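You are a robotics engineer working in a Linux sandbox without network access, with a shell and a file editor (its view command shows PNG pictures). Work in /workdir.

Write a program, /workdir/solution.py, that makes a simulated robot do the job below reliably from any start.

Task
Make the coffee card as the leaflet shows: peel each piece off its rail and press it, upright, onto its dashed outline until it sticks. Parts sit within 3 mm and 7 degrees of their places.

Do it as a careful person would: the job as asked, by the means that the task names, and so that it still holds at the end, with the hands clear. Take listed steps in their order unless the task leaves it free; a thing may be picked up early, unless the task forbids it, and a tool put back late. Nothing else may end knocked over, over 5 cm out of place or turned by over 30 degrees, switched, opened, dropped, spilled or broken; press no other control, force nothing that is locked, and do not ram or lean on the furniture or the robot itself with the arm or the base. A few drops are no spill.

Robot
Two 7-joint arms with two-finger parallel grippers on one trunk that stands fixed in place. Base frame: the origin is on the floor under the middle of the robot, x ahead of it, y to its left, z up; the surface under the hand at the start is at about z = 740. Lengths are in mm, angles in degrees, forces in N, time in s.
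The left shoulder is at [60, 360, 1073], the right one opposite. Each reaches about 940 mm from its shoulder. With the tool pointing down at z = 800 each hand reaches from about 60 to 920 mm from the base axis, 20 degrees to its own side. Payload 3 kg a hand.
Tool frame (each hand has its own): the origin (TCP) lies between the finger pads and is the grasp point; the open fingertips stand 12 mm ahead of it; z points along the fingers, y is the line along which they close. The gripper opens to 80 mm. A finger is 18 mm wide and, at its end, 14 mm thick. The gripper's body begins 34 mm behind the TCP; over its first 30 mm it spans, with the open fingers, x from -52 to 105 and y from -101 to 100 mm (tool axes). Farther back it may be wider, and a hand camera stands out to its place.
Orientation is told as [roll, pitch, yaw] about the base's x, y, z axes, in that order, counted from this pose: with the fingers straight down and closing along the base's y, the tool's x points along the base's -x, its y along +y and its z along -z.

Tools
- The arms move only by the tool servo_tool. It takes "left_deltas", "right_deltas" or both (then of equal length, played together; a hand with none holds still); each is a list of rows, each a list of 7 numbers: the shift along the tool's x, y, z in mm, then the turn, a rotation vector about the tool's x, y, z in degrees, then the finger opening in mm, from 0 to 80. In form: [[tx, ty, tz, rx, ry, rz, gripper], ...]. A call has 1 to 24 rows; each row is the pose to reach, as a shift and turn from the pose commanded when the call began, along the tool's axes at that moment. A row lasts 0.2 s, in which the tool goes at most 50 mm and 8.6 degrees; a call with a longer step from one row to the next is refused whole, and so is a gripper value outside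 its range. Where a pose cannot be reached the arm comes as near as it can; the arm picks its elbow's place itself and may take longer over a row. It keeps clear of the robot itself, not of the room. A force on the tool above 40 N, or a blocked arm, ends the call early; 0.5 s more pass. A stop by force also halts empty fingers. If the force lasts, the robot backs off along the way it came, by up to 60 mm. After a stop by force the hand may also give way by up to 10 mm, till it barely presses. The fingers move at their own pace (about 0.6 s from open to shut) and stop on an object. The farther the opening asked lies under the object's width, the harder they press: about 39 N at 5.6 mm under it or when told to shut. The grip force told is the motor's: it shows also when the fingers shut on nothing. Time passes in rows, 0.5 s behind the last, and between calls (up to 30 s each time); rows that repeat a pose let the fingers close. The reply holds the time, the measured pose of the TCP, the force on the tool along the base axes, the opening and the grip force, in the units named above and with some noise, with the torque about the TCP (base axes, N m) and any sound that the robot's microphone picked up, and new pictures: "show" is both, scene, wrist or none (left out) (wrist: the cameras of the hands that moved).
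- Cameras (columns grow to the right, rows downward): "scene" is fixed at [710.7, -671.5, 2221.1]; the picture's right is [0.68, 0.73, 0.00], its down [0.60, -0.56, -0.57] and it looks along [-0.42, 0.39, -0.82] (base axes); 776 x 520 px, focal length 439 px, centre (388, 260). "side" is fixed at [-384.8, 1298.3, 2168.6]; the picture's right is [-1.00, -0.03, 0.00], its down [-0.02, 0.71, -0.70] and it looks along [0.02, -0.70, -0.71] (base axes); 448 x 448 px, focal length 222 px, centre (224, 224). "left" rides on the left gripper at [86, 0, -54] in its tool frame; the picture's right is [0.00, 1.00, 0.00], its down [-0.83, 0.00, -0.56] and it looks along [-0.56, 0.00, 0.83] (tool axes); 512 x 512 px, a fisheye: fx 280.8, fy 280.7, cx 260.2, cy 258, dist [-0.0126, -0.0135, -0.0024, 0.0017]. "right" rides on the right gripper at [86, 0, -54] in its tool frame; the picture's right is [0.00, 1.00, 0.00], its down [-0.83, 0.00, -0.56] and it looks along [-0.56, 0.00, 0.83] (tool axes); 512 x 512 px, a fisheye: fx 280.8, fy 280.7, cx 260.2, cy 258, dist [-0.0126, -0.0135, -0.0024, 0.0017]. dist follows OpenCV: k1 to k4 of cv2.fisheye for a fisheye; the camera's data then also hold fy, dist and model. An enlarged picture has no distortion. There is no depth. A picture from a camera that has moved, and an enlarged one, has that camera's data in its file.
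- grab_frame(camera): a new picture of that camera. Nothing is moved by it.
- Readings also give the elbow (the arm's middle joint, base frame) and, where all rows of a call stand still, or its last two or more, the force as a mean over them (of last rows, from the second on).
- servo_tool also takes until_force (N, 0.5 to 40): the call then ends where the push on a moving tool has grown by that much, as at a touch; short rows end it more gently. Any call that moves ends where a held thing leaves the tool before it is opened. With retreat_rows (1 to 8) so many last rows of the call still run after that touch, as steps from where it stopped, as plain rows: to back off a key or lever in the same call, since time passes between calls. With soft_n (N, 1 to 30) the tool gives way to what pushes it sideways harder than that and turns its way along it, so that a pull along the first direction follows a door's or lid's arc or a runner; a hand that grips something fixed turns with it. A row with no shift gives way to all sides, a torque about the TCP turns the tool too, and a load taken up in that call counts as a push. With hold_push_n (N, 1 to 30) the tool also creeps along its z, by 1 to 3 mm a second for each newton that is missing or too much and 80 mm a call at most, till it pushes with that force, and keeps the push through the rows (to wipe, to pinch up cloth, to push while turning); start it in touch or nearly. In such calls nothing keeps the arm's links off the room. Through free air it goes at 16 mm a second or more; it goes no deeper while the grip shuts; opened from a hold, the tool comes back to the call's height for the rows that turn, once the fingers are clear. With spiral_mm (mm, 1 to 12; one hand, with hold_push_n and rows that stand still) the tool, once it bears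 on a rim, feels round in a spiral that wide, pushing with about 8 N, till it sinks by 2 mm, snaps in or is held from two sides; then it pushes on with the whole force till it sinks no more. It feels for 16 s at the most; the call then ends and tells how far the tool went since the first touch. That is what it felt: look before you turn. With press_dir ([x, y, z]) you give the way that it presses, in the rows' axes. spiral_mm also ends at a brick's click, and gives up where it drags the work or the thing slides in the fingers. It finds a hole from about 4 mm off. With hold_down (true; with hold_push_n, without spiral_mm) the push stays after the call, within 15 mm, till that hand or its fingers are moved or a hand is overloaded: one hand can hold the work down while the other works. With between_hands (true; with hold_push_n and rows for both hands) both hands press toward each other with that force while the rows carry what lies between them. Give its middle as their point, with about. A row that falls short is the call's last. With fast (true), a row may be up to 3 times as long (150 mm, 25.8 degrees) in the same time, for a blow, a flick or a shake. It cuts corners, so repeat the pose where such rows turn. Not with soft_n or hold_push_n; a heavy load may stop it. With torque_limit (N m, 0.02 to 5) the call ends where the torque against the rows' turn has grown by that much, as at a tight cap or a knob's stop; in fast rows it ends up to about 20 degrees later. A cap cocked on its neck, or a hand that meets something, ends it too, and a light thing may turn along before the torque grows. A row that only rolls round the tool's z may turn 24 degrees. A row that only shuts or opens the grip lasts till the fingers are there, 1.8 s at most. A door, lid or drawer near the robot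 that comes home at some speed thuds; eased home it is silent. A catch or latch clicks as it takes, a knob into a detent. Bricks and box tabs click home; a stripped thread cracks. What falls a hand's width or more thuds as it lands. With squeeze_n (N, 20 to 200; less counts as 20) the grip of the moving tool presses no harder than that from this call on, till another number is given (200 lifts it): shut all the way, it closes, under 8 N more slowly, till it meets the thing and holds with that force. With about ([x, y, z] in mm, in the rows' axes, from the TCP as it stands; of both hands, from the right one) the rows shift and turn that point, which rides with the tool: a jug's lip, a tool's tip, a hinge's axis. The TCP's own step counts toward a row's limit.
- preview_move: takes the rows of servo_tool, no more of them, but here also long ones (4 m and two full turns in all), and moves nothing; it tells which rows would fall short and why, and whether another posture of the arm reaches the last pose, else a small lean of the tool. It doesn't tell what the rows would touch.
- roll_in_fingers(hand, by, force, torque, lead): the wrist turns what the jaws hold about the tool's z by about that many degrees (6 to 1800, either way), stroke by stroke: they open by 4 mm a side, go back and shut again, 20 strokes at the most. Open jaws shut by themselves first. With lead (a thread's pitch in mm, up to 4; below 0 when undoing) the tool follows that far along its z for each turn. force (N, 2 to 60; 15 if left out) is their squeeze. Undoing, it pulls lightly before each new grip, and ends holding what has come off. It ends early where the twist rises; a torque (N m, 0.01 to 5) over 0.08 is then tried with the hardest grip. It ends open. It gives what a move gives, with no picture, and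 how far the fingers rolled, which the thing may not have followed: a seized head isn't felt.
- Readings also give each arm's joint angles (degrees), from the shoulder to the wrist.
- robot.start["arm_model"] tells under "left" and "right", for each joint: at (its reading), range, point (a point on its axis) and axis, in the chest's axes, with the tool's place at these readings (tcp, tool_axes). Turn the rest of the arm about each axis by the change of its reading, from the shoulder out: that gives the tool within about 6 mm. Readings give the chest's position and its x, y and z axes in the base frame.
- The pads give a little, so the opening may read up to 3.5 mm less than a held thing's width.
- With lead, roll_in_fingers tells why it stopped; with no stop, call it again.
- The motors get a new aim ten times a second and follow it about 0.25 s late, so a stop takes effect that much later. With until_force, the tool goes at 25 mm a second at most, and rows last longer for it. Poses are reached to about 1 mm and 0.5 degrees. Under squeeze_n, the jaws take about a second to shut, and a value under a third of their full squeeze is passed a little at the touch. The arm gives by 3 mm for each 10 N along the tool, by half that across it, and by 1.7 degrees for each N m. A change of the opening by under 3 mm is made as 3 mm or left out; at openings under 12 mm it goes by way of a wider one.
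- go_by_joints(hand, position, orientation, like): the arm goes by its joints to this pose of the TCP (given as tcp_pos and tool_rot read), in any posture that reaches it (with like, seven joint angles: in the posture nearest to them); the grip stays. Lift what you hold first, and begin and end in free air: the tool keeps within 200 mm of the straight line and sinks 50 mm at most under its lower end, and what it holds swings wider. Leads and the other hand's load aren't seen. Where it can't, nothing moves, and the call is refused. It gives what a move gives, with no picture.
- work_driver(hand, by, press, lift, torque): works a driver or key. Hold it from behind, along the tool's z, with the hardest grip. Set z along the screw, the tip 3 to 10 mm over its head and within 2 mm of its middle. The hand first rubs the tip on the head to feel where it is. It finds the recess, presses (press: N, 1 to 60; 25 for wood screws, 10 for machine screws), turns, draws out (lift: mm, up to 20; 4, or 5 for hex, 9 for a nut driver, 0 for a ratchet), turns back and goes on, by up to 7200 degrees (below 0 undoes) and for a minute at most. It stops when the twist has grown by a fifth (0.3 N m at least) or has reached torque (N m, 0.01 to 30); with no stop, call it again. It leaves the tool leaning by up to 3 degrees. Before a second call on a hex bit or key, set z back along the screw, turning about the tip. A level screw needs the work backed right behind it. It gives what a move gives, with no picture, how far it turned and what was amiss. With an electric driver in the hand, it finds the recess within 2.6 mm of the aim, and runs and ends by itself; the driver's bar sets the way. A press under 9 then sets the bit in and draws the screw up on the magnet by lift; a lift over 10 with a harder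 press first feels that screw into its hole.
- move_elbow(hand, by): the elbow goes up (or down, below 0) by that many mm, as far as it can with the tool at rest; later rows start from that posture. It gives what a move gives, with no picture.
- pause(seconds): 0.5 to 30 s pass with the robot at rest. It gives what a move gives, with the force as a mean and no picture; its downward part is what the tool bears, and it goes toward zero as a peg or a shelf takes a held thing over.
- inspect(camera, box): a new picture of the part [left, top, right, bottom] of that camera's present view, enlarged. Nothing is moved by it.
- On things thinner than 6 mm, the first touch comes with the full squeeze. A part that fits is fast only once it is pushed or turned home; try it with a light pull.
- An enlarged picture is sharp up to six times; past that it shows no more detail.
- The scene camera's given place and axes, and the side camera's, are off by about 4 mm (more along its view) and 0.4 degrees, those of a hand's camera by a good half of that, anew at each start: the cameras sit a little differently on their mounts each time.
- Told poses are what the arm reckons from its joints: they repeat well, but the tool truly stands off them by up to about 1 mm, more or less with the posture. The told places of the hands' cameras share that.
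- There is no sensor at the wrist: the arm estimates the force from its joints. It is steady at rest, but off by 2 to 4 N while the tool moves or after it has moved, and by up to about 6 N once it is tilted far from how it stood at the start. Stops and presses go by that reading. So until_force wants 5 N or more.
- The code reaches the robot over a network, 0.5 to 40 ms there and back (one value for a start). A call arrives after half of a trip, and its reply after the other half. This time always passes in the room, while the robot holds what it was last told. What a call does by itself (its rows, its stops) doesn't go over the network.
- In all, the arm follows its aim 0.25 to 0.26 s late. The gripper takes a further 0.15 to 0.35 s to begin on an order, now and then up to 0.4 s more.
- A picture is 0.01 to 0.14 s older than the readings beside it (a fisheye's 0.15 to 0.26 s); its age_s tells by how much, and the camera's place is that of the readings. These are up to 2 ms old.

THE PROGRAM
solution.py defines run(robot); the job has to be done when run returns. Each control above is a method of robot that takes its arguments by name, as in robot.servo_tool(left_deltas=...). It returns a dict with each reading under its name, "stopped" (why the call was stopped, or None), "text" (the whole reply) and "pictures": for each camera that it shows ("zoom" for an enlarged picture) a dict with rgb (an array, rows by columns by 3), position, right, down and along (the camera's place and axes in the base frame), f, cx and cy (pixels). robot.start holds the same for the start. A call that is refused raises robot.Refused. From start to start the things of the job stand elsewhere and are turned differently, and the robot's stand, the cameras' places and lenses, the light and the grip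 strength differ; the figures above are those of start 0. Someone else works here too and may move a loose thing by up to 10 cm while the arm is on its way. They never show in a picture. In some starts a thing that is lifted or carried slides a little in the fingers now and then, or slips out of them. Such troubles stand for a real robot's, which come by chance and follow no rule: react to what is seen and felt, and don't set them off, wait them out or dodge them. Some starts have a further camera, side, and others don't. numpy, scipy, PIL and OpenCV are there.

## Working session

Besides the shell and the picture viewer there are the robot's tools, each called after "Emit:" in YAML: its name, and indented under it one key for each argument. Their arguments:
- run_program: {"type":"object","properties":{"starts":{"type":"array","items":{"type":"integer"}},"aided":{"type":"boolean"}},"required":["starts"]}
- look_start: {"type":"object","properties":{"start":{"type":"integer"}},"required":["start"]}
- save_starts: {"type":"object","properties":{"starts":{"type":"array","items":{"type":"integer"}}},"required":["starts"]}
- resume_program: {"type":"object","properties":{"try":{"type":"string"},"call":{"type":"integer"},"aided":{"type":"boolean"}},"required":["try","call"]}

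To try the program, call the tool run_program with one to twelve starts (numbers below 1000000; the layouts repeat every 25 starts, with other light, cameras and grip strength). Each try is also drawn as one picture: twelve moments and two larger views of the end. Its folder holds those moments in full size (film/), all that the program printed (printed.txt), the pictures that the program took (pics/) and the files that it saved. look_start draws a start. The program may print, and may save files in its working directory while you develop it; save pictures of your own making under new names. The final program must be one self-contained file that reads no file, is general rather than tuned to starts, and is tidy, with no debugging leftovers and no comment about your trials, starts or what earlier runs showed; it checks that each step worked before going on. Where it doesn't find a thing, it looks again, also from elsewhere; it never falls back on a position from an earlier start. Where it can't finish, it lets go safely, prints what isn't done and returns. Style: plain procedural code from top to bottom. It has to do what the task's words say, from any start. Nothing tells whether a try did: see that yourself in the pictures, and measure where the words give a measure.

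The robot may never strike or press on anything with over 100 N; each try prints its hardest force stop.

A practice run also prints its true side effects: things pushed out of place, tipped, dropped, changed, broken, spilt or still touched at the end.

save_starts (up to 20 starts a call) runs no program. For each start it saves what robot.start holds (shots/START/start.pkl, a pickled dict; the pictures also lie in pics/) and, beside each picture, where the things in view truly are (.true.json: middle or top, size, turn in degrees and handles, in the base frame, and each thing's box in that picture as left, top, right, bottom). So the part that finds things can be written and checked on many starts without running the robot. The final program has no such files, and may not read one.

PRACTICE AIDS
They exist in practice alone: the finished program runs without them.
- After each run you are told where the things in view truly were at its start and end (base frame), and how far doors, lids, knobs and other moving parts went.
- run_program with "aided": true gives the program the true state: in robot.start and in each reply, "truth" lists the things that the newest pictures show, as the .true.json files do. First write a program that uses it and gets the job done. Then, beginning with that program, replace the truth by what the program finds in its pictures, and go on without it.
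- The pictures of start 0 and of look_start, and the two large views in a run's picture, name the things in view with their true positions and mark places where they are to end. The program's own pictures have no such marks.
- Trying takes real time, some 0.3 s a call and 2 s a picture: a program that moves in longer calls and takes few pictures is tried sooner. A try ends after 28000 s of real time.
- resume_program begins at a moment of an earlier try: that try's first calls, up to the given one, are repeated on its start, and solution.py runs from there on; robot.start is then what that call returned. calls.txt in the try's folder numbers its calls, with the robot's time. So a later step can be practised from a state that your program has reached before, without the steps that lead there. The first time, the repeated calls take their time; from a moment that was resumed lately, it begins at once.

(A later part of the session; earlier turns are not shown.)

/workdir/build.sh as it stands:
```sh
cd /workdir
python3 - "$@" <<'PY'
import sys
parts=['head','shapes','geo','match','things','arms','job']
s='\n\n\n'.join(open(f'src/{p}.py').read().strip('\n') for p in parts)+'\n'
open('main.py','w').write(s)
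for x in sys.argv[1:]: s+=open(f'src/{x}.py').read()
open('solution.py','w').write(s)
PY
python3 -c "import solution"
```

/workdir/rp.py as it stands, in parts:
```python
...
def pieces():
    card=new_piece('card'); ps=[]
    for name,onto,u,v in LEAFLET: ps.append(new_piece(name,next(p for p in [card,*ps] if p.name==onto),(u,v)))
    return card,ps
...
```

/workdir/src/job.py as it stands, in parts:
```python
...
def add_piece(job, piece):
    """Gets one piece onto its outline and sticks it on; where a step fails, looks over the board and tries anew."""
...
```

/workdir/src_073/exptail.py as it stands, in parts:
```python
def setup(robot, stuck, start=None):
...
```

```bash
cd /workdir; cat src/things.py src/devtail.py src/blowtail.py src/setup.py src/exp3.py; grep -n "def slide" -A24 src_073/job.py
```

```text
# ---------------------------------------------------------------- finding the pieces

def new_piece(name, parent=None, slot=(0, 0)):
    """slot: where it belongs on its parent; offset: where it was last seen there, once it is laid down."""
    piece = SimpleNamespace(name=name, kind=KINDS[name], parent=parent, children=[], offset=None, stuck=False,
                            slot=np.array([*slot, KINDS[name].thickness, 0.0]), slope=np.zeros(2))
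    if parent:
        parent.children.append(piece)
    return piece


def pose_on_card(job, piece):
    """Where the card, or a piece on it, is expected; for a piece not yet laid down, its outline."""
    if piece.parent is None:
        return np.array([job.card_pose[0], job.card_pose[1], job.mat + piece.kind.thickness, job.card_pose[3]])
    return compose(pose_on_card(job, piece.parent), piece.slot if piece.offset is None else piece.offset)


def over_card(job, pose):
    return (np.abs(relative(job.card_pose, pose)[:2]) < job.card.kind.half + 5).all()


def floor_under(job, pose, points):
    """The height of the topmost of mat, card and stuck pieces under any of these points of a face."""
    tops = [job.mat]
    for piece in [job.card] + [piece for piece in job.pieces if piece.stuck]:
        top = pose_on_card(job, piece)
        if (np.abs(on_face(relative(top, pose), points)[:, :2]) < piece.kind.half).all(1).any():
            tops.append(top[2])
    return max(tops)


def finger_floors(job, grasp, width):
    """The heights of what lies under the two fingertips when they are open for a piece of that width."""
    steps = np.linspace(-TIP_WIDTH / 2, TIP_WIDTH / 2, 7)
    tip = np.array([(x, y + (width + TIP_WIDTH) / 2) for x in steps for y in steps])
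    return np.array([floor_under(job, grasp, tip * [1, side]) for side in (1, -1)])


def hemmed_in(job, piece, pose, grip):
    """Whether a stuck neighbour keeps a fingertip from getting down beside a piece that lies on the card."""
    return over_card(job, pose) and (finger_floors(job, compose(pose, grip.grasp), grip.width).max()
                                     > floor_under(job, pose, sampled(piece.kind.outline, 2.0)[0]) + 1.5)


def grips_on(piece):
    """The ways to pinch a piece: the fingertips' pose on it, its width there and a cost that favours its middle."""
    for yaw, cost in piece.kind.yaws:
        x, y = turned(sampled(piece.kind.outline)[0], -yaw).T
        for end in (0, -1, 1):
            shift = end * max(x.max() - 34, 6)
            span = y[np.abs(x - shift) < TIP_WIDTH / 2]
            spot = turned([shift, (span.max() + span.min()) / 2], yaw)
            for turn in (yaw, yaw - 180):
                yield SimpleNamespace(name=(yaw, end), grasp=np.r_[spot, 0, turn], width=np.ptp(span),
                                      cost=cost + 200 * abs(end))


def strokes(line, inset=0.0, edge=1, ink=0):
    points, normals = sampled(line, inset)
    return np.c_[points, np.zeros(len(points)), normals, np.tile([edge, ink], (len(points), 1))]


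def model_of(piece, pose, eye, leave_out=None):
    """A piece's edges as the eye sees them, with its print, its free outlines and the pieces on it."""
    rim = strokes(piece.kind.outline)
    facing = ((relative(pose, np.r_[eye, 0])[:2] - rim[:, :2]) * rim[:, 3:5]).sum(1) > 0.25 * (eye[2] - pose[2])
    parts = [rim, rim[facing] - [0, 0, piece.kind.thickness, 0, 0, 0, 0]]
    parts += [strokes(*mark) for mark in piece.kind.marks]
    for child in piece.children:
        if child is leave_out:
            continue
        if child.stuck:
            offset, part = child.offset, model_of(child, compose(pose, child.offset), eye, leave_out)
        else:
            offset, part = child.slot * [1, 1, 0, 1], strokes(child.kind.outline, DASH_INSET, 0, piece.kind.ink)
        parts.append(np.c_[on_face(offset, part[:, :3]), turned(part[:, 3:5], offset[3]), part[:, 5:]])
    model = np.vstack(parts)
    return np.c_[tipped(model[:, :3], piece.slope), model[:, 3:]]


def looks_like(pictures, piece, pose):
    """Whether the face has the piece's colour and stands out, which a mere dashed outline doesn't."""
    around = sampled(piece.kind.outline, -2.0)[0]
    shades = []
    for points in (piece.kind.plain, around):
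        colours, shown = colours_at(pictures, on_face(pose, tipped(points, piece.slope))[None])
        if not shown.any():
            return False
        shades.append(np.log(colours[shown] + 20))
    face, tint = np.median(shades[0], 0), piece.kind.tint
    return (np.linalg.norm(face[[0, 2]] - face[1] - tint) < max(0.4, 0.55 * np.hypot(*tint))
            and np.percentile(np.linalg.norm(shades[1] - face, axis=1), 70) > 0.25)


def fit(pictures, piece, guess, reach, swing, depth=0.0, count=1, leave_out=None):
    """The best fits of a piece near the guess as (score, pose); with depth, its apparent size sets its height."""
    return match(pictures, lambda pose, eye: model_of(piece, pose, eye, leave_out), guess, reach, swing, depth, count)


def find(pictures, piece, guess, reach, swing, depth=0.0, count=1, least=GOOD_FIT):
    """The poses of the fits that are good in shape and colour, the best first."""
    return [pose for score, pose in fit(pictures, piece, guess, reach, swing, depth, count)
            if score > least and looks_like(pictures, piece, pose)]


def find_lying(picture, piece, guess):
    """The pose of a loose piece, or None. Where it leans on something and fits badly as level, its slope is set."""
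    def fit_with(rises):
        piece.slope = np.degrees(rises / piece.kind.half.clip(14)).clip(-40, 40)
        return fit([picture], piece, guess, 14, min(700 / piece.kind.half[0], 20), depth=6)[0]

    score, pose = fit_with(np.zeros(2))
    if score < SURE_FIT:
        search = minimize(lambda rises: -fit_with(rises)[0], np.zeros(2), method="Nelder-Mead",
                          options=dict(initial_simplex=[(4, 0), (-2, 3.5), (-2, -3.5)], xatol=0.5, fatol=0.1))
        score, pose = fit_with(search.x * (-search.fun > score + 0.15))
    return pose if score > GOOD_FIT and looks_like([picture], piece, pose) else None


def track(picture, piece, guess, swing, least, leave_out=None):
    """The pose of a partly hidden piece, or None. Farther from the guess it has to fit clearly better."""
    near_score, near = fit([picture], piece, guess, 2.5, swing, leave_out=leave_out)[0]
    far_score, far = fit([picture], piece, guess, 12, swing, count=3, leave_out=leave_out)[0]
    if far_score > max(near_score + 0.1, GOOD_FIT):
        return far
    return near if near_score > least else None


def brought_to(picture, pose, height):
    """A fitted pose, slid along its sight line to a height that is known better."""
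    return np.r_[seen_at(picture["position"], pose[:3], height), height, pose[3]]


def find_board(picture, height):
    """The pose of the green board in a wide picture, and whether all of it is in view."""
    under = np.array([*picture["position"][:2], height, 0.0])
    view, shown = top_view([picture], under, (300, 300), 0.5)
    red, green, blue = np.log(view + 20).transpose(2, 0, 1)
    mask = shown & (green - red > 0.17) & (green > blue - 0.05)
    mask = cv2.morphologyEx(mask.astype(np.uint8), cv2.MORPH_OPEN, np.ones((3, 3), np.uint8))
    blobs = cv2.findContours(mask, cv2.RETR_EXTERNAL, cv2.CHAIN_APPROX_SIMPLE)[0]
    if not blobs or max(map(cv2.contourArea, blobs)) < 2000:
        return None, False
    middle, size, angle = cv2.minAreaRect(max(blobs, key=cv2.contourArea))
    angle += 90 * (size[0] < size[1])
    pose = compose(under, np.array([2 * (middle[0] - 300), 2 * (middle[1] - 300), 0, angle % 180 - 180]))
    return pose, np.abs(2 * np.sort(size)[::-1] - BOARD).max() < 40


# ======================= development only
import time as _time
_log = []
_J = [None]
def L(*a):
    t = _J[0].reading.get('clock', 0) if _J[0] else 0
    _log.append('%6.1f ' % t + ' '.join(str(np.round(x, 2).tolist()) if isinstance(x, (np.ndarray, float, np.floating)) else str(x) for x in a))
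    open('log.txt', 'a').write(_log[-1] + '\n')
_npic = [0]; _goal = [None]
_match = match
_last = [None]
def match(pictures, model_at, guess, reach, swing, depth, count=1):
    t = _time.process_time(); r = _match(pictures, model_at, guess, reach, swing, depth, count)
    _last[0] = ([round(float(f[0]), 2) for f in r], r[0][1], 'dz', r[0][1][2] - guess[2], 'guess', guess, 't %.1f' % (_time.process_time() - t))
    return r
_fit = fit
def fit(pictures, piece, *a, **k):
    r = _fit(pictures, piece, *a, **k)
    L('    fit', piece.name, 'pic', _npic[0], *_last[0])
    return r
_ll = looks_like
def looks_like(pictures, piece, pose):
    r = _ll(pictures, piece, pose)
    if not r and len(pictures) == 1: L('    colour rejected', piece.name)
    return r
_fh = find_held
def find_held(job, picture, piece, hand, held):
    r = _fh(job, picture, piece, hand, held)
    L('    held', piece.name, 'pic', _npic[0], 'shift', r - held, 'now', r)
    if not close_to(r, held, 2.5, 5): _ev('SLID(%.1f,%.1f,%.0f)' % tuple(relative(held, r)[[0, 1, 3]]))
    if r is held: _ev('HELD?')
    return r
_take = take_picture
def take_picture(job, hand, points=None):
    p = _take(job, hand, points); _npic[0] += 1
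    import pickle
    pickle.dump({k: v for k, v in p.items() if k != 'rgb'}, open('p%03d.pkl' % _npic[0], 'wb'))
    return p
_play = play
def play(job, hand, rows, **o):
    _J[0] = job
    ok = _play(job, hand, rows, **o); r = job.reading
    L('        ', hand[0], len(rows), np.round(hand_pose(job, hand), 1), 'err', np.round(hand_pose(job, hand) - _goal[0], 1) if _goal[0] is not None else '', 'F', r[hand + '_ft_force'], 'gap', r[hand + '_finger_gap'], r[hand + '_grip_force'], (r['stopped'] or '').replace('the force on the tool changed by as much as was asked', 'TOUCH').split('; the commanded')[0][:160], ('SOUND ' + str(r['sound'])) if r.get('sound') else '')
    return ok
_move = move
def move(job, hand, pose, step=40.0, rest=1, **o):
    _goal[0] = pose; return _move(job, hand, pose, step, rest, **o)
_sum = []
def _wrap(name, show):
    f = globals()[name]
    def g(*a, **k):
        _J[0] = a[0]; L(' ', name, '...'); r = f(*a, **k); L(' ', name, '=>', *show(a, r)); return r
    globals()[name] = g
def _ev(s):
    _sum.append(s); open('sum.txt', 'w').write(' '.join(_sum) + '\n'); return s
_wrap('calibrate', lambda a, r: (r, _last[0][0], a[0].mount_error[a[1]]))
_wrap('survey', lambda a, r: (r, _ev('S' if r else 'S!'), a[0].board, {k: len(v) for k, v in a[0].loose.items()}))
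_wrap('choose', lambda a, r: (_ev('\n' + a[1].name + ' ' + (('%s/%d/%d%s' % (r.hand[0], r.grasp[3], r.lean, ' -+'[::1][(0,2,1)[r.name[1]]].strip())) if r else 'NONE')),))
_wrap('pick_up', lambda a, r: (r, 'mat', a[0].mat, _ev('PICKFAIL') if r is None else ''))
_wrap('line_up', lambda a, r: (r, _ev('LINEFAIL') if r is None else ''))
_wrap('slide', lambda a, r: (r, _ev('SLIDE')))
_wrap('lay_down', lambda a, r: (r, _ev('LAYFAIL') if not r else ''))
_wrap('check_place', lambda a, r: (r, _ev('UNSEEN' if not r else '%.1f,%.1f,%.1f' % tuple((a[1].offset - a[1].slot)[[0, 1, 3]]))))
_wrap('press', lambda a, r: (r, _ev('P' if r else 'PRESSFAIL')))
_wrap('firm_up', lambda a, r: (r, _ev('F' if r else 'FIRMFAIL')))
_st = {}
_rp = release_pose
def release_pose(job, piece, held, hand):
    r = _rp(job, piece, held, hand); _st['goal'] = r; _st['slot'] = pose_on_card(job, piece); return r
_ld = lay_down
def lay_down(job, piece, held, grip):
    r = _ld(job, piece, held, grip); _st['tips'] = hand_pose(job, grip.hand) if r else None; return r
_fl = find_lying
def find_lying(picture, piece, guess):
    r = _fl(picture, piece, guess)
    if piece.slope.any() or r is None: L('    lying', r, piece.slope, _ev('slope(%.0f,%.0f)%s@%d' % (*piece.slope, '' if r is not None else 'NOFIT', _npic[0])))
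    return r
_cp = check_place
def check_place(job, piece, hand):
    r = _cp(job, piece, hand)
    if r and _st.get('tips') is not None:
        g, t = _st['goal'], _st.pop('tips'); s1, s2, p = _st['slot'], compose(pose_on_card(job, piece.parent), piece.slot), pose_on_card(job, piece)
        T = lambda d: np.round(turned(d[:2], -g[3]) * [-1, 1], 2)
        L('  ERR', piece.name.replace(' ', '_'), hand, round(g[3]), job.lean[hand], 'arm', *T(t - g), 'held', *T(p - compose(t, relative(g, s1))), 'parent', *T(s1 - s2), 'total', *T(p - s2), 'turn', wrapped(p[3] - s2[3]), 'dz', t[2] - g[2])
    return r
_run = run
def run(robot):
    t = _time.time()
    try:
        _run(robot)
        if 'after' in globals(): after(_J[0])
    finally:
        L('END real', _time.time() - t)
        print(' '.join(x.strip() for x in _sum if 'FAIL' in x or 'UNSEEN' in x or 'NONE' in x or x[0] in 'SH'))


def offsets(job, hand='left', which=None):
    out = {}
    for i, p in enumerate(job.pieces):
        if not p.stuck or (which and i not in which): continue
        keep = p.offset
        ways = [w for w in ways_to_reach(job, [pose_on_card(job, p)]) if w[1] == hand]
        lean = min(ways, default=[15])[-1]
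        job.opening[hand] = 80; travel(job, hand, at_height(pose_on_card(job, p) - [10, 0, 0, 0], job.mat + 38), lean)
        if _cp(job, p, hand): out[i] = p.offset.copy()
        else: p.offset = keep
    return out


def blow(job, speed=50., hand='left'):
    overlook(job, hand); board = job.board
    k = SIDES[hand]; end = compose(board, np.array([-330. * k, 0, 0, 0])); g = np.array([end[0], end[1] + 110 * k, job.mat - 7.5, -90. * k])
    lean = min([w for w in ways_to_reach(job, [g]) if w[1] == hand], default=[15])[-1]
    job.opening[hand] = 0; travel(job, hand, raised(g, 50), lean); move(job, hand, g, step=12., rest=2)
    move(job, hand, g + [0, -135 * k, 0, 0], step=speed + 18, rest=2, fast=True)
    L('BLOW', hand_pose(job, hand) - g, job.reading['stopped'])
    job.aim[hand] = tool(job, hand); move(job, hand, hand_pose(job, hand) + [0, 15 * k, 0, 0], step=10.); lift_clear(job, hand); move_to_height(job, hand, job.mat + 80)
    job.opening[hand] = 80; old = job.board.copy(); survey(job, hand)
    return job.board - old


def after(job, which=None):
    if not any(p.stuck for p in job.pieces): return
    a = offsets(job, which=which); moved = blow(job); b = offsets(job, which=which)
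    print('board', np.round(moved[:2]), 'slips', ' '.join('%d:%.1f' % (i, np.linalg.norm((a[i] - b[i])[:2])) if i in a and i in b else '%d:?' % i for i, p in enumerate(job.pieces) if p.stuck and (not which or i in which)))


def setup(robot, stuck, start=None):
    start = start or robot.start
    card = new_piece("card"); pieces = []
    for name, onto, u, v in LEAFLET:
        pieces.append(new_piece(name, next(piece for piece in [card, *pieces] if piece.name == onto), (u, v)))
    for p in (pieces[:stuck] if isinstance(stuck, int) else [pieces[i] for i in stuck]): p.stuck = True; p.offset = p.slot.copy()
    shoulder = {h: np.array([60., 360. * s, 1073.]) for h, s in SIDES.items()}
    job = SimpleNamespace(robot=robot, reading=start, shoulder=shoulder, card=card, pieces=pieces, card_pose=None,
                          loose={}, mat=751., board=np.array([700., 80, 751, -90]), parked=set(),
                          opening=dict.fromkeys(SIDES, 80.0), lean=dict.fromkeys(SIDES, 0.0), roll=dict.fromkeys(SIDES, 0.0), mount={}, mount_error={})
    job.aim = {hand: tool(job, hand) for hand in SIDES}; _J[0] = job; job.mat_felt = dict.fromkeys(SIDES, job.mat)
    for hand in SIDES:
        park(job, hand); set_fingers(job, hand, 80); set_fingers(job, hand, 80); calibrate(job, hand)
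    survey(job, 'left')
    return job




_rp2 = release_pose
OFF = [np.array([3.0, 2.0, 0, 1.5])]
def release_pose(job, piece, held, hand):
    r = _rp2(job, piece, held, hand)
    return compose(r, OFF[0]) if 'SLIDE' not in _sum else r


def run(robot):
    job = setup(robot, 1)
    print(add_piece(job, job.pieces[1]), ' '.join(_sum))
    after(job)
205:def slide(job, piece, pose, hand, yaw, width):
206-    """Slides a panel that lies hemmed in on the card to its outline, with both fingertips on its face."""
207-    set_fingers(job, hand, width - 36)
208-    move(job, hand, pose + [0, 0, 5, yaw], step=8.0, rest=0)
209-    touched = touch_down(job, hand, pose[2] - 3)
210-    if touched:
211-        height = hand_pose(job, hand)[2] - 1
212-        move_to_height(job, hand, height)
213-        move(job, hand, at_height(pose_on_card(job, piece) + [0, 0, 0, yaw], height), step=0.8, rest=2)
214-        move_to_height(job, hand, height + 6, step=2.0, rest=0)
215-    job.opening[hand] = width + 6
216-    move_to_height(job, hand, job.mat + RAIL_HEIGHT + HOVER, step=8.0, rest=2)
217-    return touched
218-
219-
220-def check_place(job, piece, hand):
221-    """Measures how the piece lies on its parent, from a second place if need be. False if either isn't seen."""
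222-    piece.offset = None
223-    for _ in range(2):
224-        picture = picture_of_outline(job, hand, piece, pose_on_card(job, piece))
225-        if find_parent(job, picture, piece, leave_out=piece):
226-            for pose in find([picture], piece, pose_on_card(job, piece), 10, 15):
227-                piece.offset = relative(pose_on_card(job, piece.parent), pose)
228-                return True
229-        job.opening[hand] = 80.0
```

```bash
cd /workdir; cp -r src src_081; sh build.sh; wc -l solution.py
```

```text
1010 solution.py
```

Emit:
run_program:
  starts: [32]

```text
start 32: the program ran to its end; ended at 1256 s after 1040 calls; force stops 0; side effects: none; picture: runs/082_start32/film.png
truly, at the start (base frame, mm): tan ribbed panel middle [730.0, 385.0, 760.0], turned -90.0 degrees; white lower panel middle [635.0, 385.0, 760.0], turned -90.0 degrees; red cup cutout middle [645.0, -65.0, 761.0], turned -90.0 degrees; steam cutout middle [730.0, -65.0, 761.0], turned -90.0 degrees; teal cup cutout middle [645.0, -120.0, 761.0], turned -90.0 degrees; steam cutout middle [730.0, -120.0, 761.0], turned -90.0 degrees; yellow cup cutout middle [645.0, -10.0, 761.0], turned -90.0 degrees; steam cutout middle [730.0, -10.0, 761.0], turned -90.0 degrees; oval coffee label middle [820.0, 430.0, 761.0], turned -90.0 degrees; pink greeting banner middle [820.0, 340.0, 761.0], turned -90.0 degrees; large brown card middle [730.0, 160.0, 751.0], turned -90.0 degrees; green project board middle [730.0, 160.0, 749.0], turned -90.0 degrees
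truly, at the end (base frame, mm): tan ribbed panel middle [760.0, 162.0, 753.0], turned -90.0 degrees; white lower panel middle [699.0, 161.0, 753.0], turned -90.0 degrees; red cup cutout middle [704.0, 228.0, 755.0], turned -90.0 degrees; steam cutout middle [751.0, 135.0, 755.0], turned -89.0 degrees; small heart cutout middle [811.0, -64.0, 761.0], turned -90.0 degrees; teal cup cutout middle [704.0, 132.0, 755.0], turned -90.0 degrees; steam cutout middle [750.0, 98.0, 755.0], turned -90.0 degrees; small heart cutout middle [811.0, -119.0, 761.0], turned -90.0 degrees; yellow cup cutout middle [705.0, 96.0, 755.0], turned -90.0 degrees; steam cutout middle [750.0, 228.0, 755.0], turned -89.0 degrees; small heart cutout middle [826.0, -15.0, 753.0], turned -96.0 degrees; oval coffee label middle [705.0, 179.0, 755.0], turned -91.0 degrees; pink greeting banner middle [771.0, 181.0, 755.0], turned -90.0 degrees; stamped yellow t-shirt middle [582.0, -780.0, 742.0], its own corners (two of the hem, then the upper outer ends) [[350.0, -613.0, 742.0], [350.0, -946.0, 742.0], [696.0, -1032.0, 743.0], [696.0, -527.0, 743.0]], the middle of its top edge [784.0, -780.0, 742.0], 100% lying open
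Not done: the heart isn't stuck on the red cup.
Not done: the heart isn't stuck on the teal cup.
Not done: the heart isn't stuck on the yellow cup.
```

View /workdir/runs/082_start32/film.png

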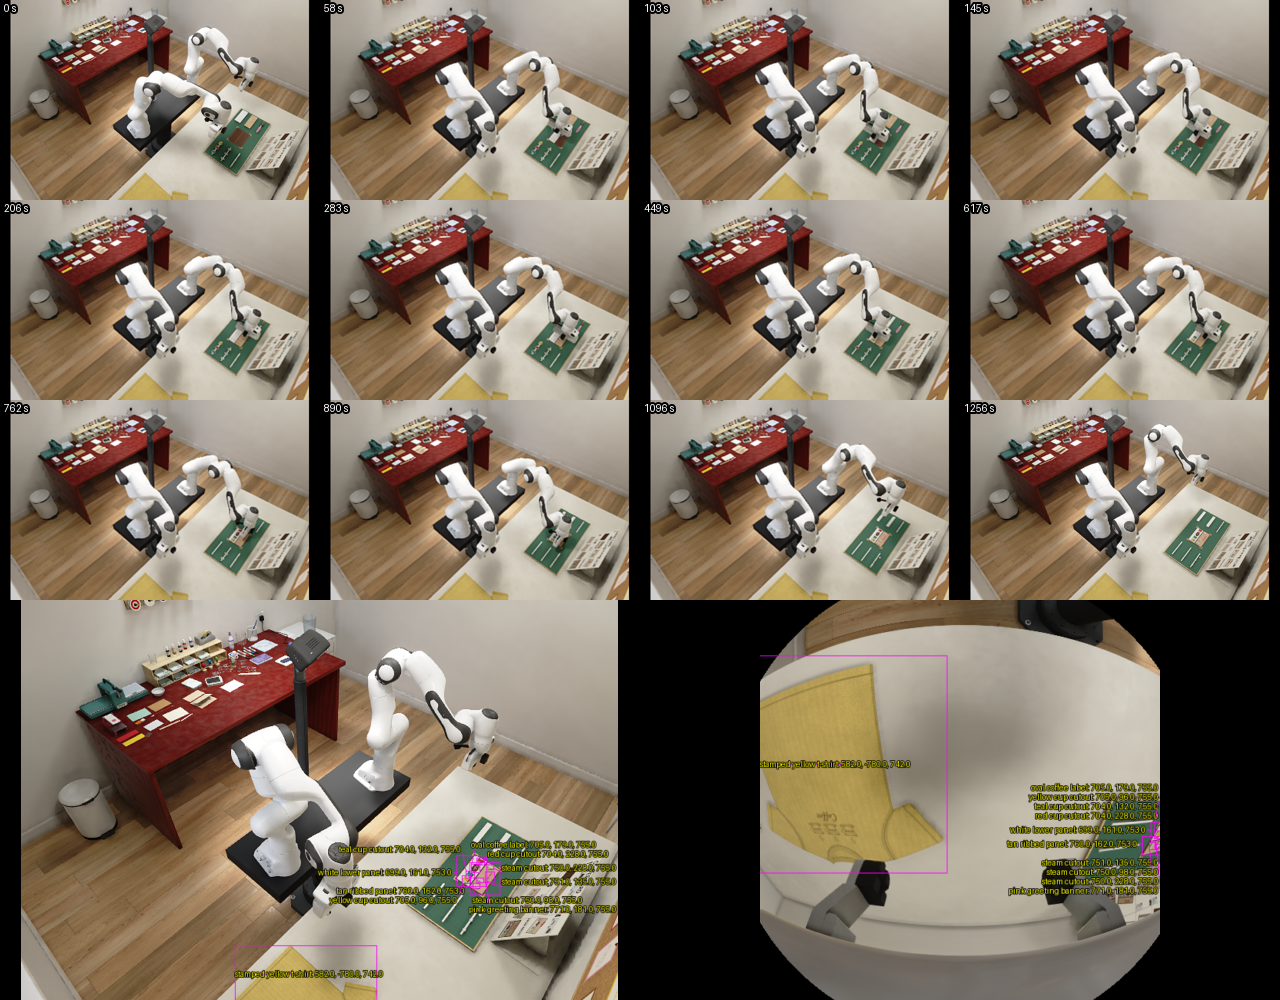

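```bash
cd /workdir; ls runs/082_start32; cat runs/082_start32/printed.txt; wc -l runs/082_start32/calls.txt; ls runs/082_start32/pics | wc -l; sed -n 480,640p runs/082_start32/calls.txt | cut -c1-200
```

```text
calls.txt
film
film.png
pics
printed.txt
solution.py
Not done: the heart isn't stuck on the red cup.
Not done: the heart isn't stuck on the teal cup.
Not done: the heart isn't stuck on the yellow cup.
1040 runs/082_start32/calls.txt
398
480 604.5 s servo_tool
481 605.2 s servo_tool
482 606.7 s servo_tool
483 608.0 s servo_tool
484 609.0 s servo_tool
485 610.3 s servo_tool
486 611.2 s servo_tool
487 612.5 s servo_tool
488 613.4 s servo_tool
489 614.7 s servo_tool
490 615.7 s servo_tool
491 617.0 s servo_tool
492 617.9 s servo_tool
493 618.8 s servo_tool
494 620.1 s servo_tool
495 620.1 s inspect
496 623.6 s servo_tool
497 623.6 s inspect
498 624.9 s servo_tool
499 625.8 s servo_tool
500 629.3 s servo_tool
501 630.2 s servo_tool
502 631.5 s servo_tool
503 632.6 s servo_tool
504 634.0 s servo_tool
505 635.1 s servo_tool
506 638.6 s servo_tool
507 638.6 s inspect
508 640.7 s servo_tool
509 642.2 s servo_tool
510 642.2 s inspect
511 643.7 s servo_tool
512 645.0 s servo_tool
513 646.7 s servo_tool
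514 646.8 s inspect
515 649.1 s servo_tool
516 649.9 s servo_tool
517 651.6 s servo_tool
518 652.9 s servo_tool
519 653.8 s servo_tool
520 655.1 s servo_tool
521 656.0 s servo_tool
522 657.4 s servo_tool
523 658.3 s servo_tool
524 659.6 s servo_tool
525 660.5 s servo_tool
526 661.8 s servo_tool
527 662.8 s servo_tool
528 664.1 s servo_tool
529 665.0 s servo_tool
530 666.3 s servo_tool
531 667.2 s servo_tool
532 668.5 s servo_tool
533 669.5 s servo_tool
534 670.8 s servo_tool
535 671.7 s servo_tool
536 673.0 s servo_tool
537 673.9 s servo_tool
538 675.2 s servo_tool
539 676.2 s servo_tool
540 677.1 s servo_tool
541 677.8 s servo_tool
542 679.3 s servo_tool
543 680.6 s servo_tool
544 681.6 s servo_tool
545 682.9 s servo_tool
546 683.8 s servo_tool
547 685.1 s servo_tool
548 686.0 s servo_tool
549 687.4 s servo_tool
550 688.3 s servo_tool
551 689.6 s servo_tool
552 690.5 s servo_tool
553 691.4 s servo_tool
554 692.8 s servo_tool
555 692.8 s inspect
556 697.1 s servo_tool
557 697.1 s inspect
558 698.3 s servo_tool
559 699.2 s servo_tool
560 701.5 s servo_tool
561 702.2 s servo_tool
562 703.1 s servo_tool
563 704.5 s servo_tool
564 705.6 s servo_tool
565 706.7 s servo_tool
566 709.9 s servo_tool
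567 709.9 s inspect
568 711.7 s servo_tool
569 713.2 s servo_tool
570 713.2 s inspect
571 714.6 s servo_tool
572 715.7 s servo_tool
573 717.4 s servo_tool
574 717.5 s inspect
575 719.5 s servo_tool
576 721.0 s servo_tool
577 723.3 s servo_tool
578 724.6 s servo_tool
579 725.5 s servo_tool
580 726.8 s servo_tool
581 727.7 s servo_tool
582 729.1 s servo_tool
583 730.0 s servo_tool
584 731.3 s servo_tool
585 732.2 s servo_tool
586 733.5 s servo_tool
587 734.5 s servo_tool
588 735.8 s servo_tool
589 736.7 s servo_tool
590 738.0 s servo_tool
591 738.9 s servo_tool
592 740.2 s servo_tool
593 741.2 s servo_tool
594 742.5 s servo_tool
595 743.4 s servo_tool
596 744.7 s servo_tool
597 745.6 s servo_tool
598 747.0 s servo_tool
599 747.9 s servo_tool
600 749.2 s servo_tool
601 750.1 s servo_tool
602 751.0 s servo_tool
603 751.8 s servo_tool
604 753.3 s servo_tool
605 754.6 s servo_tool
606 755.5 s servo_tool
607 756.8 s servo_tool
608 757.7 s servo_tool
609 759.1 s servo_tool
610 760.0 s servo_tool
611 761.3 s servo_tool
612 762.2 s servo_tool
613 763.5 s servo_tool
614 764.4 s servo_tool
615 765.4 s servo_tool
616 766.7 s servo_tool
617 766.7 s inspect
618 770.1 s servo_tool
619 770.2 s inspect
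620 771.3 s servo_tool
621 772.2 s servo_tool
622 774.5 s servo_tool
623 775.3 s servo_tool
624 776.2 s servo_tool
625 777.1 s servo_tool
626 777.6 s servo_tool
627 778.8 s servo_tool
628 781.5 s servo_tool
629 781.5 s inspect
630 783.4 s servo_tool
631 784.9 s servo_tool
632 785.0 s inspect
633 786.4 s servo_tool
634 787.7 s servo_tool
635 789.4 s servo_tool
636 789.4 s inspect
637 791.5 s servo_tool
638 792.3 s servo_tool
639 793.9 s servo_tool
640 795.2 s servo_tool
```

```bash
cd /workdir; grep -v "servo_tool$" runs/082_start32/calls.txt | sed -n '75,135p' | cut -c1-200; ls runs/082_start32/pics | sed -n '150,260p' | tr '\n' ' '; cat mont.py; cat t31.py
```

```text
759 924.4 s inspect
761 930.5 s inspect
771 945.9 s grab_frame
773 947.6 s inspect
774 947.6 s inspect
775 947.6 s inspect
776 947.7 s inspect
777 947.7 s inspect
778 947.7 s inspect
780 954.0 s inspect
790 966.6 s grab_frame
792 968.4 s inspect
793 968.5 s inspect
794 968.5 s inspect
795 968.5 s inspect
796 968.5 s inspect
797 968.6 s inspect
799 974.9 s inspect
809 989.7 s grab_frame
810 989.8 s inspect
811 989.9 s inspect
812 989.9 s inspect
813 989.9 s inspect
814 990.0 s inspect
815 990.0 s inspect
817 995.7 s inspect
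827 1011.2 s grab_frame
829 1012.9 s inspect
830 1012.9 s inspect
831 1012.9 s inspect
832 1012.9 s inspect
833 1013.0 s inspect
834 1013.0 s inspect
836 1019.1 s inspect
846 1031.4 s grab_frame
848 1033.3 s inspect
849 1033.3 s inspect
850 1033.4 s inspect
851 1033.4 s inspect
852 1033.4 s inspect
853 1033.5 s inspect
855 1040.1 s inspect
865 1053.2 s grab_frame
866 1053.4 s inspect
867 1053.4 s inspect
868 1053.4 s inspect
869 1053.5 s inspect
870 1053.5 s inspect
871 1053.5 s inspect
873 1060.1 s inspect
883 1075.5 s grab_frame
885 1077.2 s inspect
886 1077.2 s inspect
887 1077.2 s inspect
888 1077.3 s inspect
889 1077.3 s inspect
890 1077.3 s inspect
892 1083.7 s inspect
902 1095.8 s grab_frame
904 1097.7 s inspect
905 1097.7 s inspect
343_zoom.png 344_zoom.json 344_zoom.png 345_zoom.json 345_zoom.png 346_zoom.json 346_zoom.png 347_zoom.json 347_zoom.png 348_zoom.json 348_zoom.png 351_zoom.json 351_zoom.png 361_zoom.json 361_zoom.png 364_zoom.json 364_zoom.png 369_zoom.json 369_zoom.png 414_zoom.json 414_zoom.png 416_zoom.json 416_zoom.png 426_zoom.json 426_zoom.png 429_zoom.json 429_zoom.png 434_zoom.json 434_zoom.png 476_zoom.json 476_zoom.png 478_zoom.json 478_zoom.png 489_zoom.json 489_zoom.png 492_zoom.json 492_zoom.png 496_zoom.json 496_zoom.png 541_zoom.json 541_zoom.png 543_zoom.json 543_zoom.png 553_zoom.json 553_zoom.png 556_zoom.json 556_zoom.png 560_zoom.json 560_zoom.png 603_zoom.json 603_zoom.png 605_zoom.json 605_zoom.png 615_zoom.json 615_zoom.png 618_zoom.json 618_zoom.png 622_zoom.json 622_zoom.png 667_zoom.json 667_zoom.png 669_zoom.json 669_zoom.png 679_zoom.json 679_zoom.png 682_zoom.json 682_zoom.png 686_zoom.json 686_zoom.png 728_zoom.json 728_zoom.png 730_zoom.json 730_zoom.png 741_zoom.json 741_zoom.png 744_zoom.json 744_zoom.png 748_zoom.json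 748_zoom.png 792_zoom.json 792_zoom.png 794_zoom.json 794_zoom.png 806_left.json 806_left.png 807_zoom.json 807_zoom.png 808_zoom.json 808_zoom.png 809_zoom.json 809_zoom.png 810_zoom.json 810_zoom.png 811_zoom.json 811_zoom.png 812_zoom.json 812_zoom.png 814_zoom.json 814_zoom.png 825_left.json 825_left.png 827_zoom.json 827_zoom.png 828_zoom.json 828_zoom.png 829_zoom.json 829_zoom.png 830_zoom.json 830_zoom.png 831_zoom.json 831_zoom.png import cv2,numpy as np,glob,sys
# mont.py run cols scale name...
run,cols,sc=sys.argv[1],int(sys.argv[2]),float(sys.argv[3])
d=glob.glob(f'runs/{run}*')[0]
fs=[]
for n in sys.argv[4:]: fs+=sorted(glob.glob(f'{d}/{n}'))
a=[]
for f in fs:
    im=cv2.imread(f)
    if 'pics/' in f and 'scene' not in f and 'side' not in f: im=cv2.rotate(im,cv2.ROTATE_180)
    im=cv2.resize(im,None,fx=sc,fy=sc,interpolation=cv2.INTER_AREA if sc<1 else cv2.INTER_CUBIC)
    cv2.putText(im,f.split('/')[-1][:-4],(3,14),0,0.5,(0,255,255),1); a.append(im)
H=max(i.shape[0] for i in a); W=max(i.shape[1] for i in a)
a=[cv2.copyMakeBorder(i,0,H-i.shape[0],0,W-i.shape[1],0) for i in a]
while len(a)%cols: a.append(a[0]*0)
cv2.imwrite('my/a.png',np.vstack([np.hstack(a[i:i+cols]) for i in range(0,len(a),cols)]))
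from rp import *
for bx in (670,690,720,740):
  for by in (0,60,110,170):
    card,ps=pieces()
    job=SimpleNamespace(card=card,pieces=ps,card_pose=np.array([bx,by,752,-90.]),mat=751.,shoulder={h:np.array([60.,360.*s,1073]) for h,s in SIDES.items()})
    P=lambda u,v:compose(job.card_pose,np.array([u,v,10,0.]))
    job.loose={'white panel':[P(-195,-95)],'tan panel':[P(-195,0)],'yellow cup':[P(170,-85)],'teal cup':[P(225,-85)],'red cup':[P(280,-85)],'banner':[P(-180,90)],'oval':[P(-270,90)],'steam':[P(u,0) for u in (170,225,280)],'heart':[P(u,80) for u in (170,225,280)]}
    out=[]
    for p in ps:
        g=choose(job,p,[])
        if g is None: out.append('NONE'); continue
        q=job.loose[p.name].pop(g.index); p.stuck=True; p.offset=p.slot
        out.append('%s%d/%d%s'%(g.hand[0],g.grasp[3],g.lean,'@%d'%relative(job.card_pose,q)[0] if p.name in('steam','heart') else ''))
    print(bx,by,*out)
for p in ps[:8]+ps[-1:]: print(p.name,[(g.name,g.grasp[:2].round(1).tolist(),round(g.width,1)) for g in grips_on(p)][::2])
```

```bash
cd /workdir; ls runs/082_start32/pics | grep png | sort -n | sed -n '88,125p' | tr '\n' ' '; sed -n '735,800p' runs/082_start32/calls.txt | cut -c1-160 | paste - - - ; python3 mont.py 082 4 0.6 pics/792_zoom.png pics/794_zoom.png pics/806_left.png pics/814_zoom.png pics/825_left.png pics/83[3-9]_zoom.png pics/85[0-9]_zoom.png
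```

```text
834_zoom.png 844_left.png 846_zoom.png 847_zoom.png 848_zoom.png 849_zoom.png 850_zoom.png 851_zoom.png 853_zoom.png 864_left.png 865_zoom.png 866_zoom.png 867_zoom.png 868_zoom.png 869_zoom.png 870_zoom.png 872_zoom.png 882_left.png 884_zoom.png 885_zoom.png 886_zoom.png 887_zoom.png 888_zoom.png 889_zoom.png 891_zoom.png 901_left.png 903_zoom.png 904_zoom.png 905_zoom.png 906_zoom.png 907_zoom.png 908_zoom.png 911_zoom.png 921_left.png 922_zoom.png 923_zoom.png 924_zoom.png 925_zoom.png 735 902.5 s servo_tool	736 903.4 s servo_tool	737 904.3 s servo_tool
738 905.6 s servo_tool	739 905.6 s inspect	740 908.4 s servo_tool
741 908.4 s inspect	742 909.7 s servo_tool	743 910.6 s servo_tool
744 913.0 s servo_tool	745 913.7 s servo_tool	746 914.6 s servo_tool
747 915.6 s servo_tool	748 917.0 s servo_tool	749 918.3 s servo_tool
750 919.8 s servo_tool	751 922.7 s servo_tool	752 924.1 s servo_tool
753 924.1 s grab_frame	754 924.2 s inspect	755 924.2 s inspect
756 924.3 s inspect	757 924.3 s inspect	758 924.3 s inspect
759 924.4 s inspect	760 930.5 s servo_tool	761 930.5 s inspect
762 934.6 s servo_tool	763 935.6 s servo_tool	764 936.9 s servo_tool
765 937.8 s servo_tool	766 938.7 s servo_tool	767 940.1 s servo_tool
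768 941.4 s servo_tool	769 943.0 s servo_tool	770 945.9 s servo_tool
771 945.9 s grab_frame	772 947.5 s servo_tool	773 947.6 s inspect
774 947.6 s inspect	775 947.6 s inspect	776 947.7 s inspect
777 947.7 s inspect	778 947.7 s inspect	779 954.0 s servo_tool
780 954.0 s inspect	781 955.1 s servo_tool	782 956.0 s servo_tool
783 957.5 s servo_tool	784 958.4 s servo_tool	785 959.5 s servo_tool
786 960.8 s servo_tool	787 962.1 s servo_tool	788 963.6 s servo_tool
789 966.5 s servo_tool	790 966.6 s grab_frame	791 968.4 s servo_tool
792 968.4 s inspect	793 968.5 s inspect	794 968.5 s inspect
795 968.5 s inspect	796 968.5 s inspect	797 968.6 s inspect
798 974.9 s servo_tool	799 974.9 s inspect	800 978.6 s servo_tool
```

View /workdir/my/a.png

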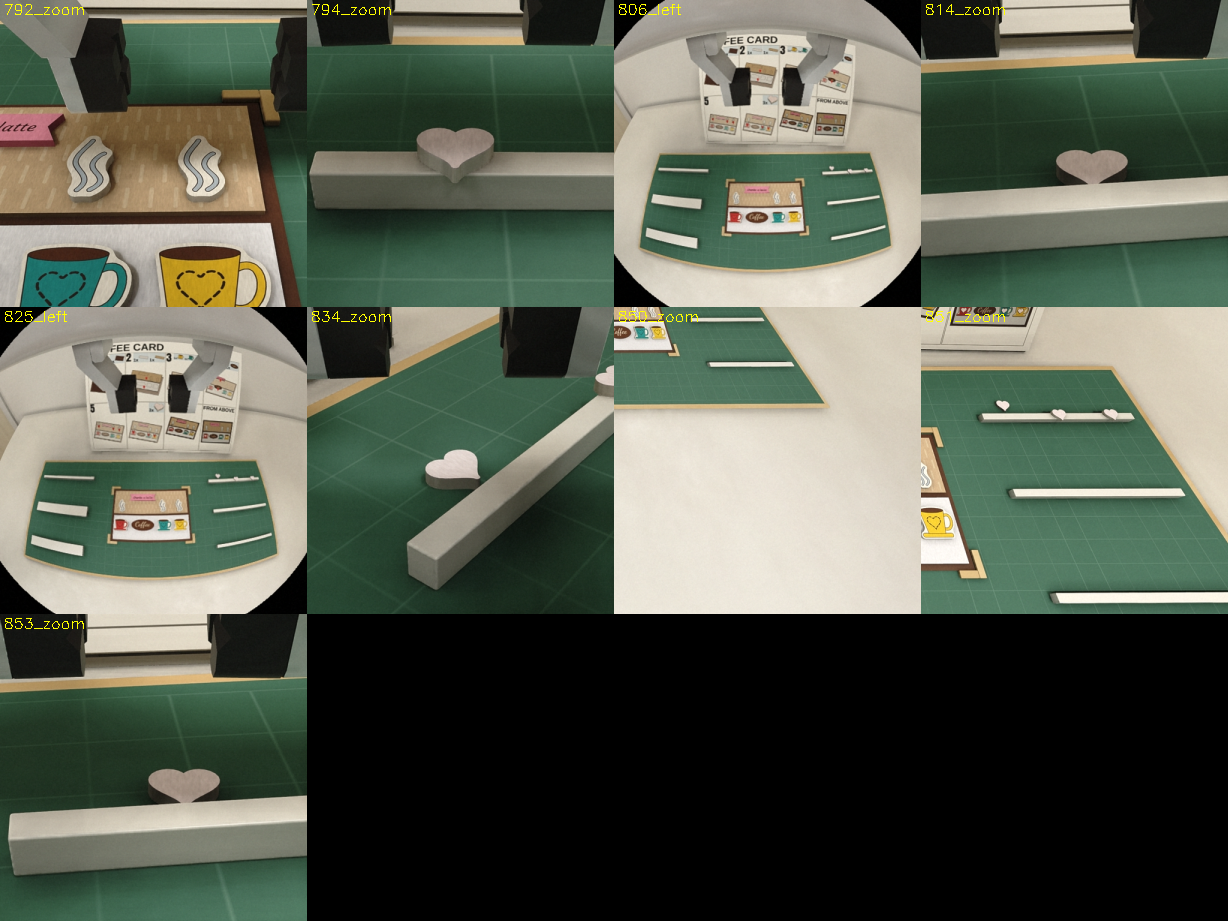

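```bash
cd /workdir; cat > src/exp5.py <<'E'


def run(robot):
    global ATTEMPTS
    ATTEMPTS = 6
    job = setup(robot, 10)
    for p in job.pieces[10:]:
        if not add_piece(job, p): break
    print(' '.join(_sum))
E
sh build.sh devtail setup exp5; cat rp.py
```

```text
import glob,pickle,json,cv2,numpy as np
from main import *
from dev import sheet
np.set_printoptions(suppress=True,precision=2,linewidth=170)
def rdir(run): return sorted(glob.glob(f'runs/{run}*'), key=len)[0]
_c={}
def pic(run,n):
    d=rdir(run); p=pickle.load(open(f'{d}/p{n:03d}.pkl','rb'))
    if d not in _c: _c[d]=[(f,json.load(open(f))) for f in sorted(glob.glob(d+'/pics/*.json')) if 'true' not in f and '/000_' not in f]
    c=[f for f,j in _c[d] if abs(j['cx']-p['cx'])+abs(j['cy']-p['cy'])+abs(j['f']-p['f'])<.01 and np.abs(np.array(j['along'])-p['along']).max()<1e-5 and abs(j['age_s']-p['age_s'])<1e-6 and np.linalg.norm(np.array(j['position'])-p['position'])<12]
    p['rgb']=cv2.imread(c[0][:-5]+'.png')[:,:,::-1].copy(); return p
def pieces():
    card=new_piece('card'); ps=[]
    for name,onto,u,v in LEAFLET: ps.append(new_piece(name,next(p for p in [card,*ps] if p.name==onto),(u,v)))
    return card,ps
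def overlay(p,piece,pose,half,s,leave_out=None):
    pose=np.array(pose,float); v,sh=top_view([p],pose,(int(half[0]*s),int(half[1]*s)),s); v=v.clip(0,255).astype('uint8')
    m=model_of(piece,pose,p['position'],leave_out)
    P=on_face(pose,m[:,:2])+m[:,:3]*[0,0,1]; q=turned(seen_at(p['position'],P,pose[2])-pose[:2],-pose[3])*s+[int(half[0]*s),int(half[1]*s)]
    for a,k in list(zip(q,m[:,6]))[::2]: cv2.circle(v,(int(round(a[0])),int(round(a[1]))),0,(0,255,255) if k==0 else (255,0,255),-1)
    return np.ascontiguousarray(v[::-1])
```

Emit:
resume_program:
  try: "082_start32"
  call: 752

```text
start 32: the program ran to its end; ended at 1077 s after 130 calls; force stops 0; side effects: none; picture: runs/083_start32/film.png
truly, at the start (base frame, mm): tan ribbed panel middle [730.0, 385.0, 760.0], turned -90.0 degrees; white lower panel middle [635.0, 385.0, 760.0], turned -90.0 degrees; red cup cutout middle [645.0, -65.0, 761.0], turned -90.0 degrees; steam cutout middle [730.0, -65.0, 761.0], turned -90.0 degrees; teal cup cutout middle [645.0, -120.0, 761.0], turned -90.0 degrees; steam cutout middle [730.0, -120.0, 761.0], turned -90.0 degrees; yellow cup cutout middle [645.0, -10.0, 761.0], turned -90.0 degrees; steam cutout middle [730.0, -10.0, 761.0], turned -90.0 degrees; oval coffee label middle [820.0, 430.0, 761.0], turned -90.0 degrees; pink greeting banner middle [820.0, 340.0, 761.0], turned -90.0 degrees; large brown card middle [730.0, 160.0, 751.0], turned -90.0 degrees; green project board middle [730.0, 160.0, 749.0], turned -90.0 degrees
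truly, at the end (base frame, mm): tan ribbed panel middle [760.0, 162.0, 753.0], turned -90.0 degrees; white lower panel middle [699.0, 161.0, 753.0], turned -90.0 degrees; red cup cutout middle [704.0, 228.0, 755.0], turned -90.0 degrees; steam cutout middle [750.0, 135.0, 755.0], turned -89.0 degrees; small heart cutout middle [811.0, -64.0, 761.0], turned -90.0 degrees; teal cup cutout middle [704.0, 132.0, 755.0], turned -90.0 degrees; steam cutout middle [750.0, 97.0, 755.0], turned -90.0 degrees; small heart cutout middle [811.0, -119.0, 761.0], turned -90.0 degrees; yellow cup cutout middle [704.0, 96.0, 755.0], turned -90.0 degrees; steam cutout middle [750.0, 228.0, 755.0], turned -89.0 degrees; small heart cutout middle [826.0, -15.0, 753.0], turned -96.0 degrees; oval coffee label middle [705.0, 179.0, 755.0], turned -91.0 degrees; pink greeting banner middle [771.0, 181.0, 755.0], turned -90.0 degrees; large brown card middle [729.0, 161.0, 751.0], turned -90.0 degrees; green project board middle [730.0, 161.0, 749.0], turned -90.0 degrees; coffee card leaflet middle [1008.0, 125.0, 873.0], turned -91.0 degrees
S 
heart l/90/15- PICKFAIL S 
heart l/90/15- PICKFAIL S 
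heart l/45/15- PICKFAIL S 
heart l/90/15- PICKFAIL S 
heart l/90/15- PICKFAIL S 
heart l/90/15- PICKFAIL S
```

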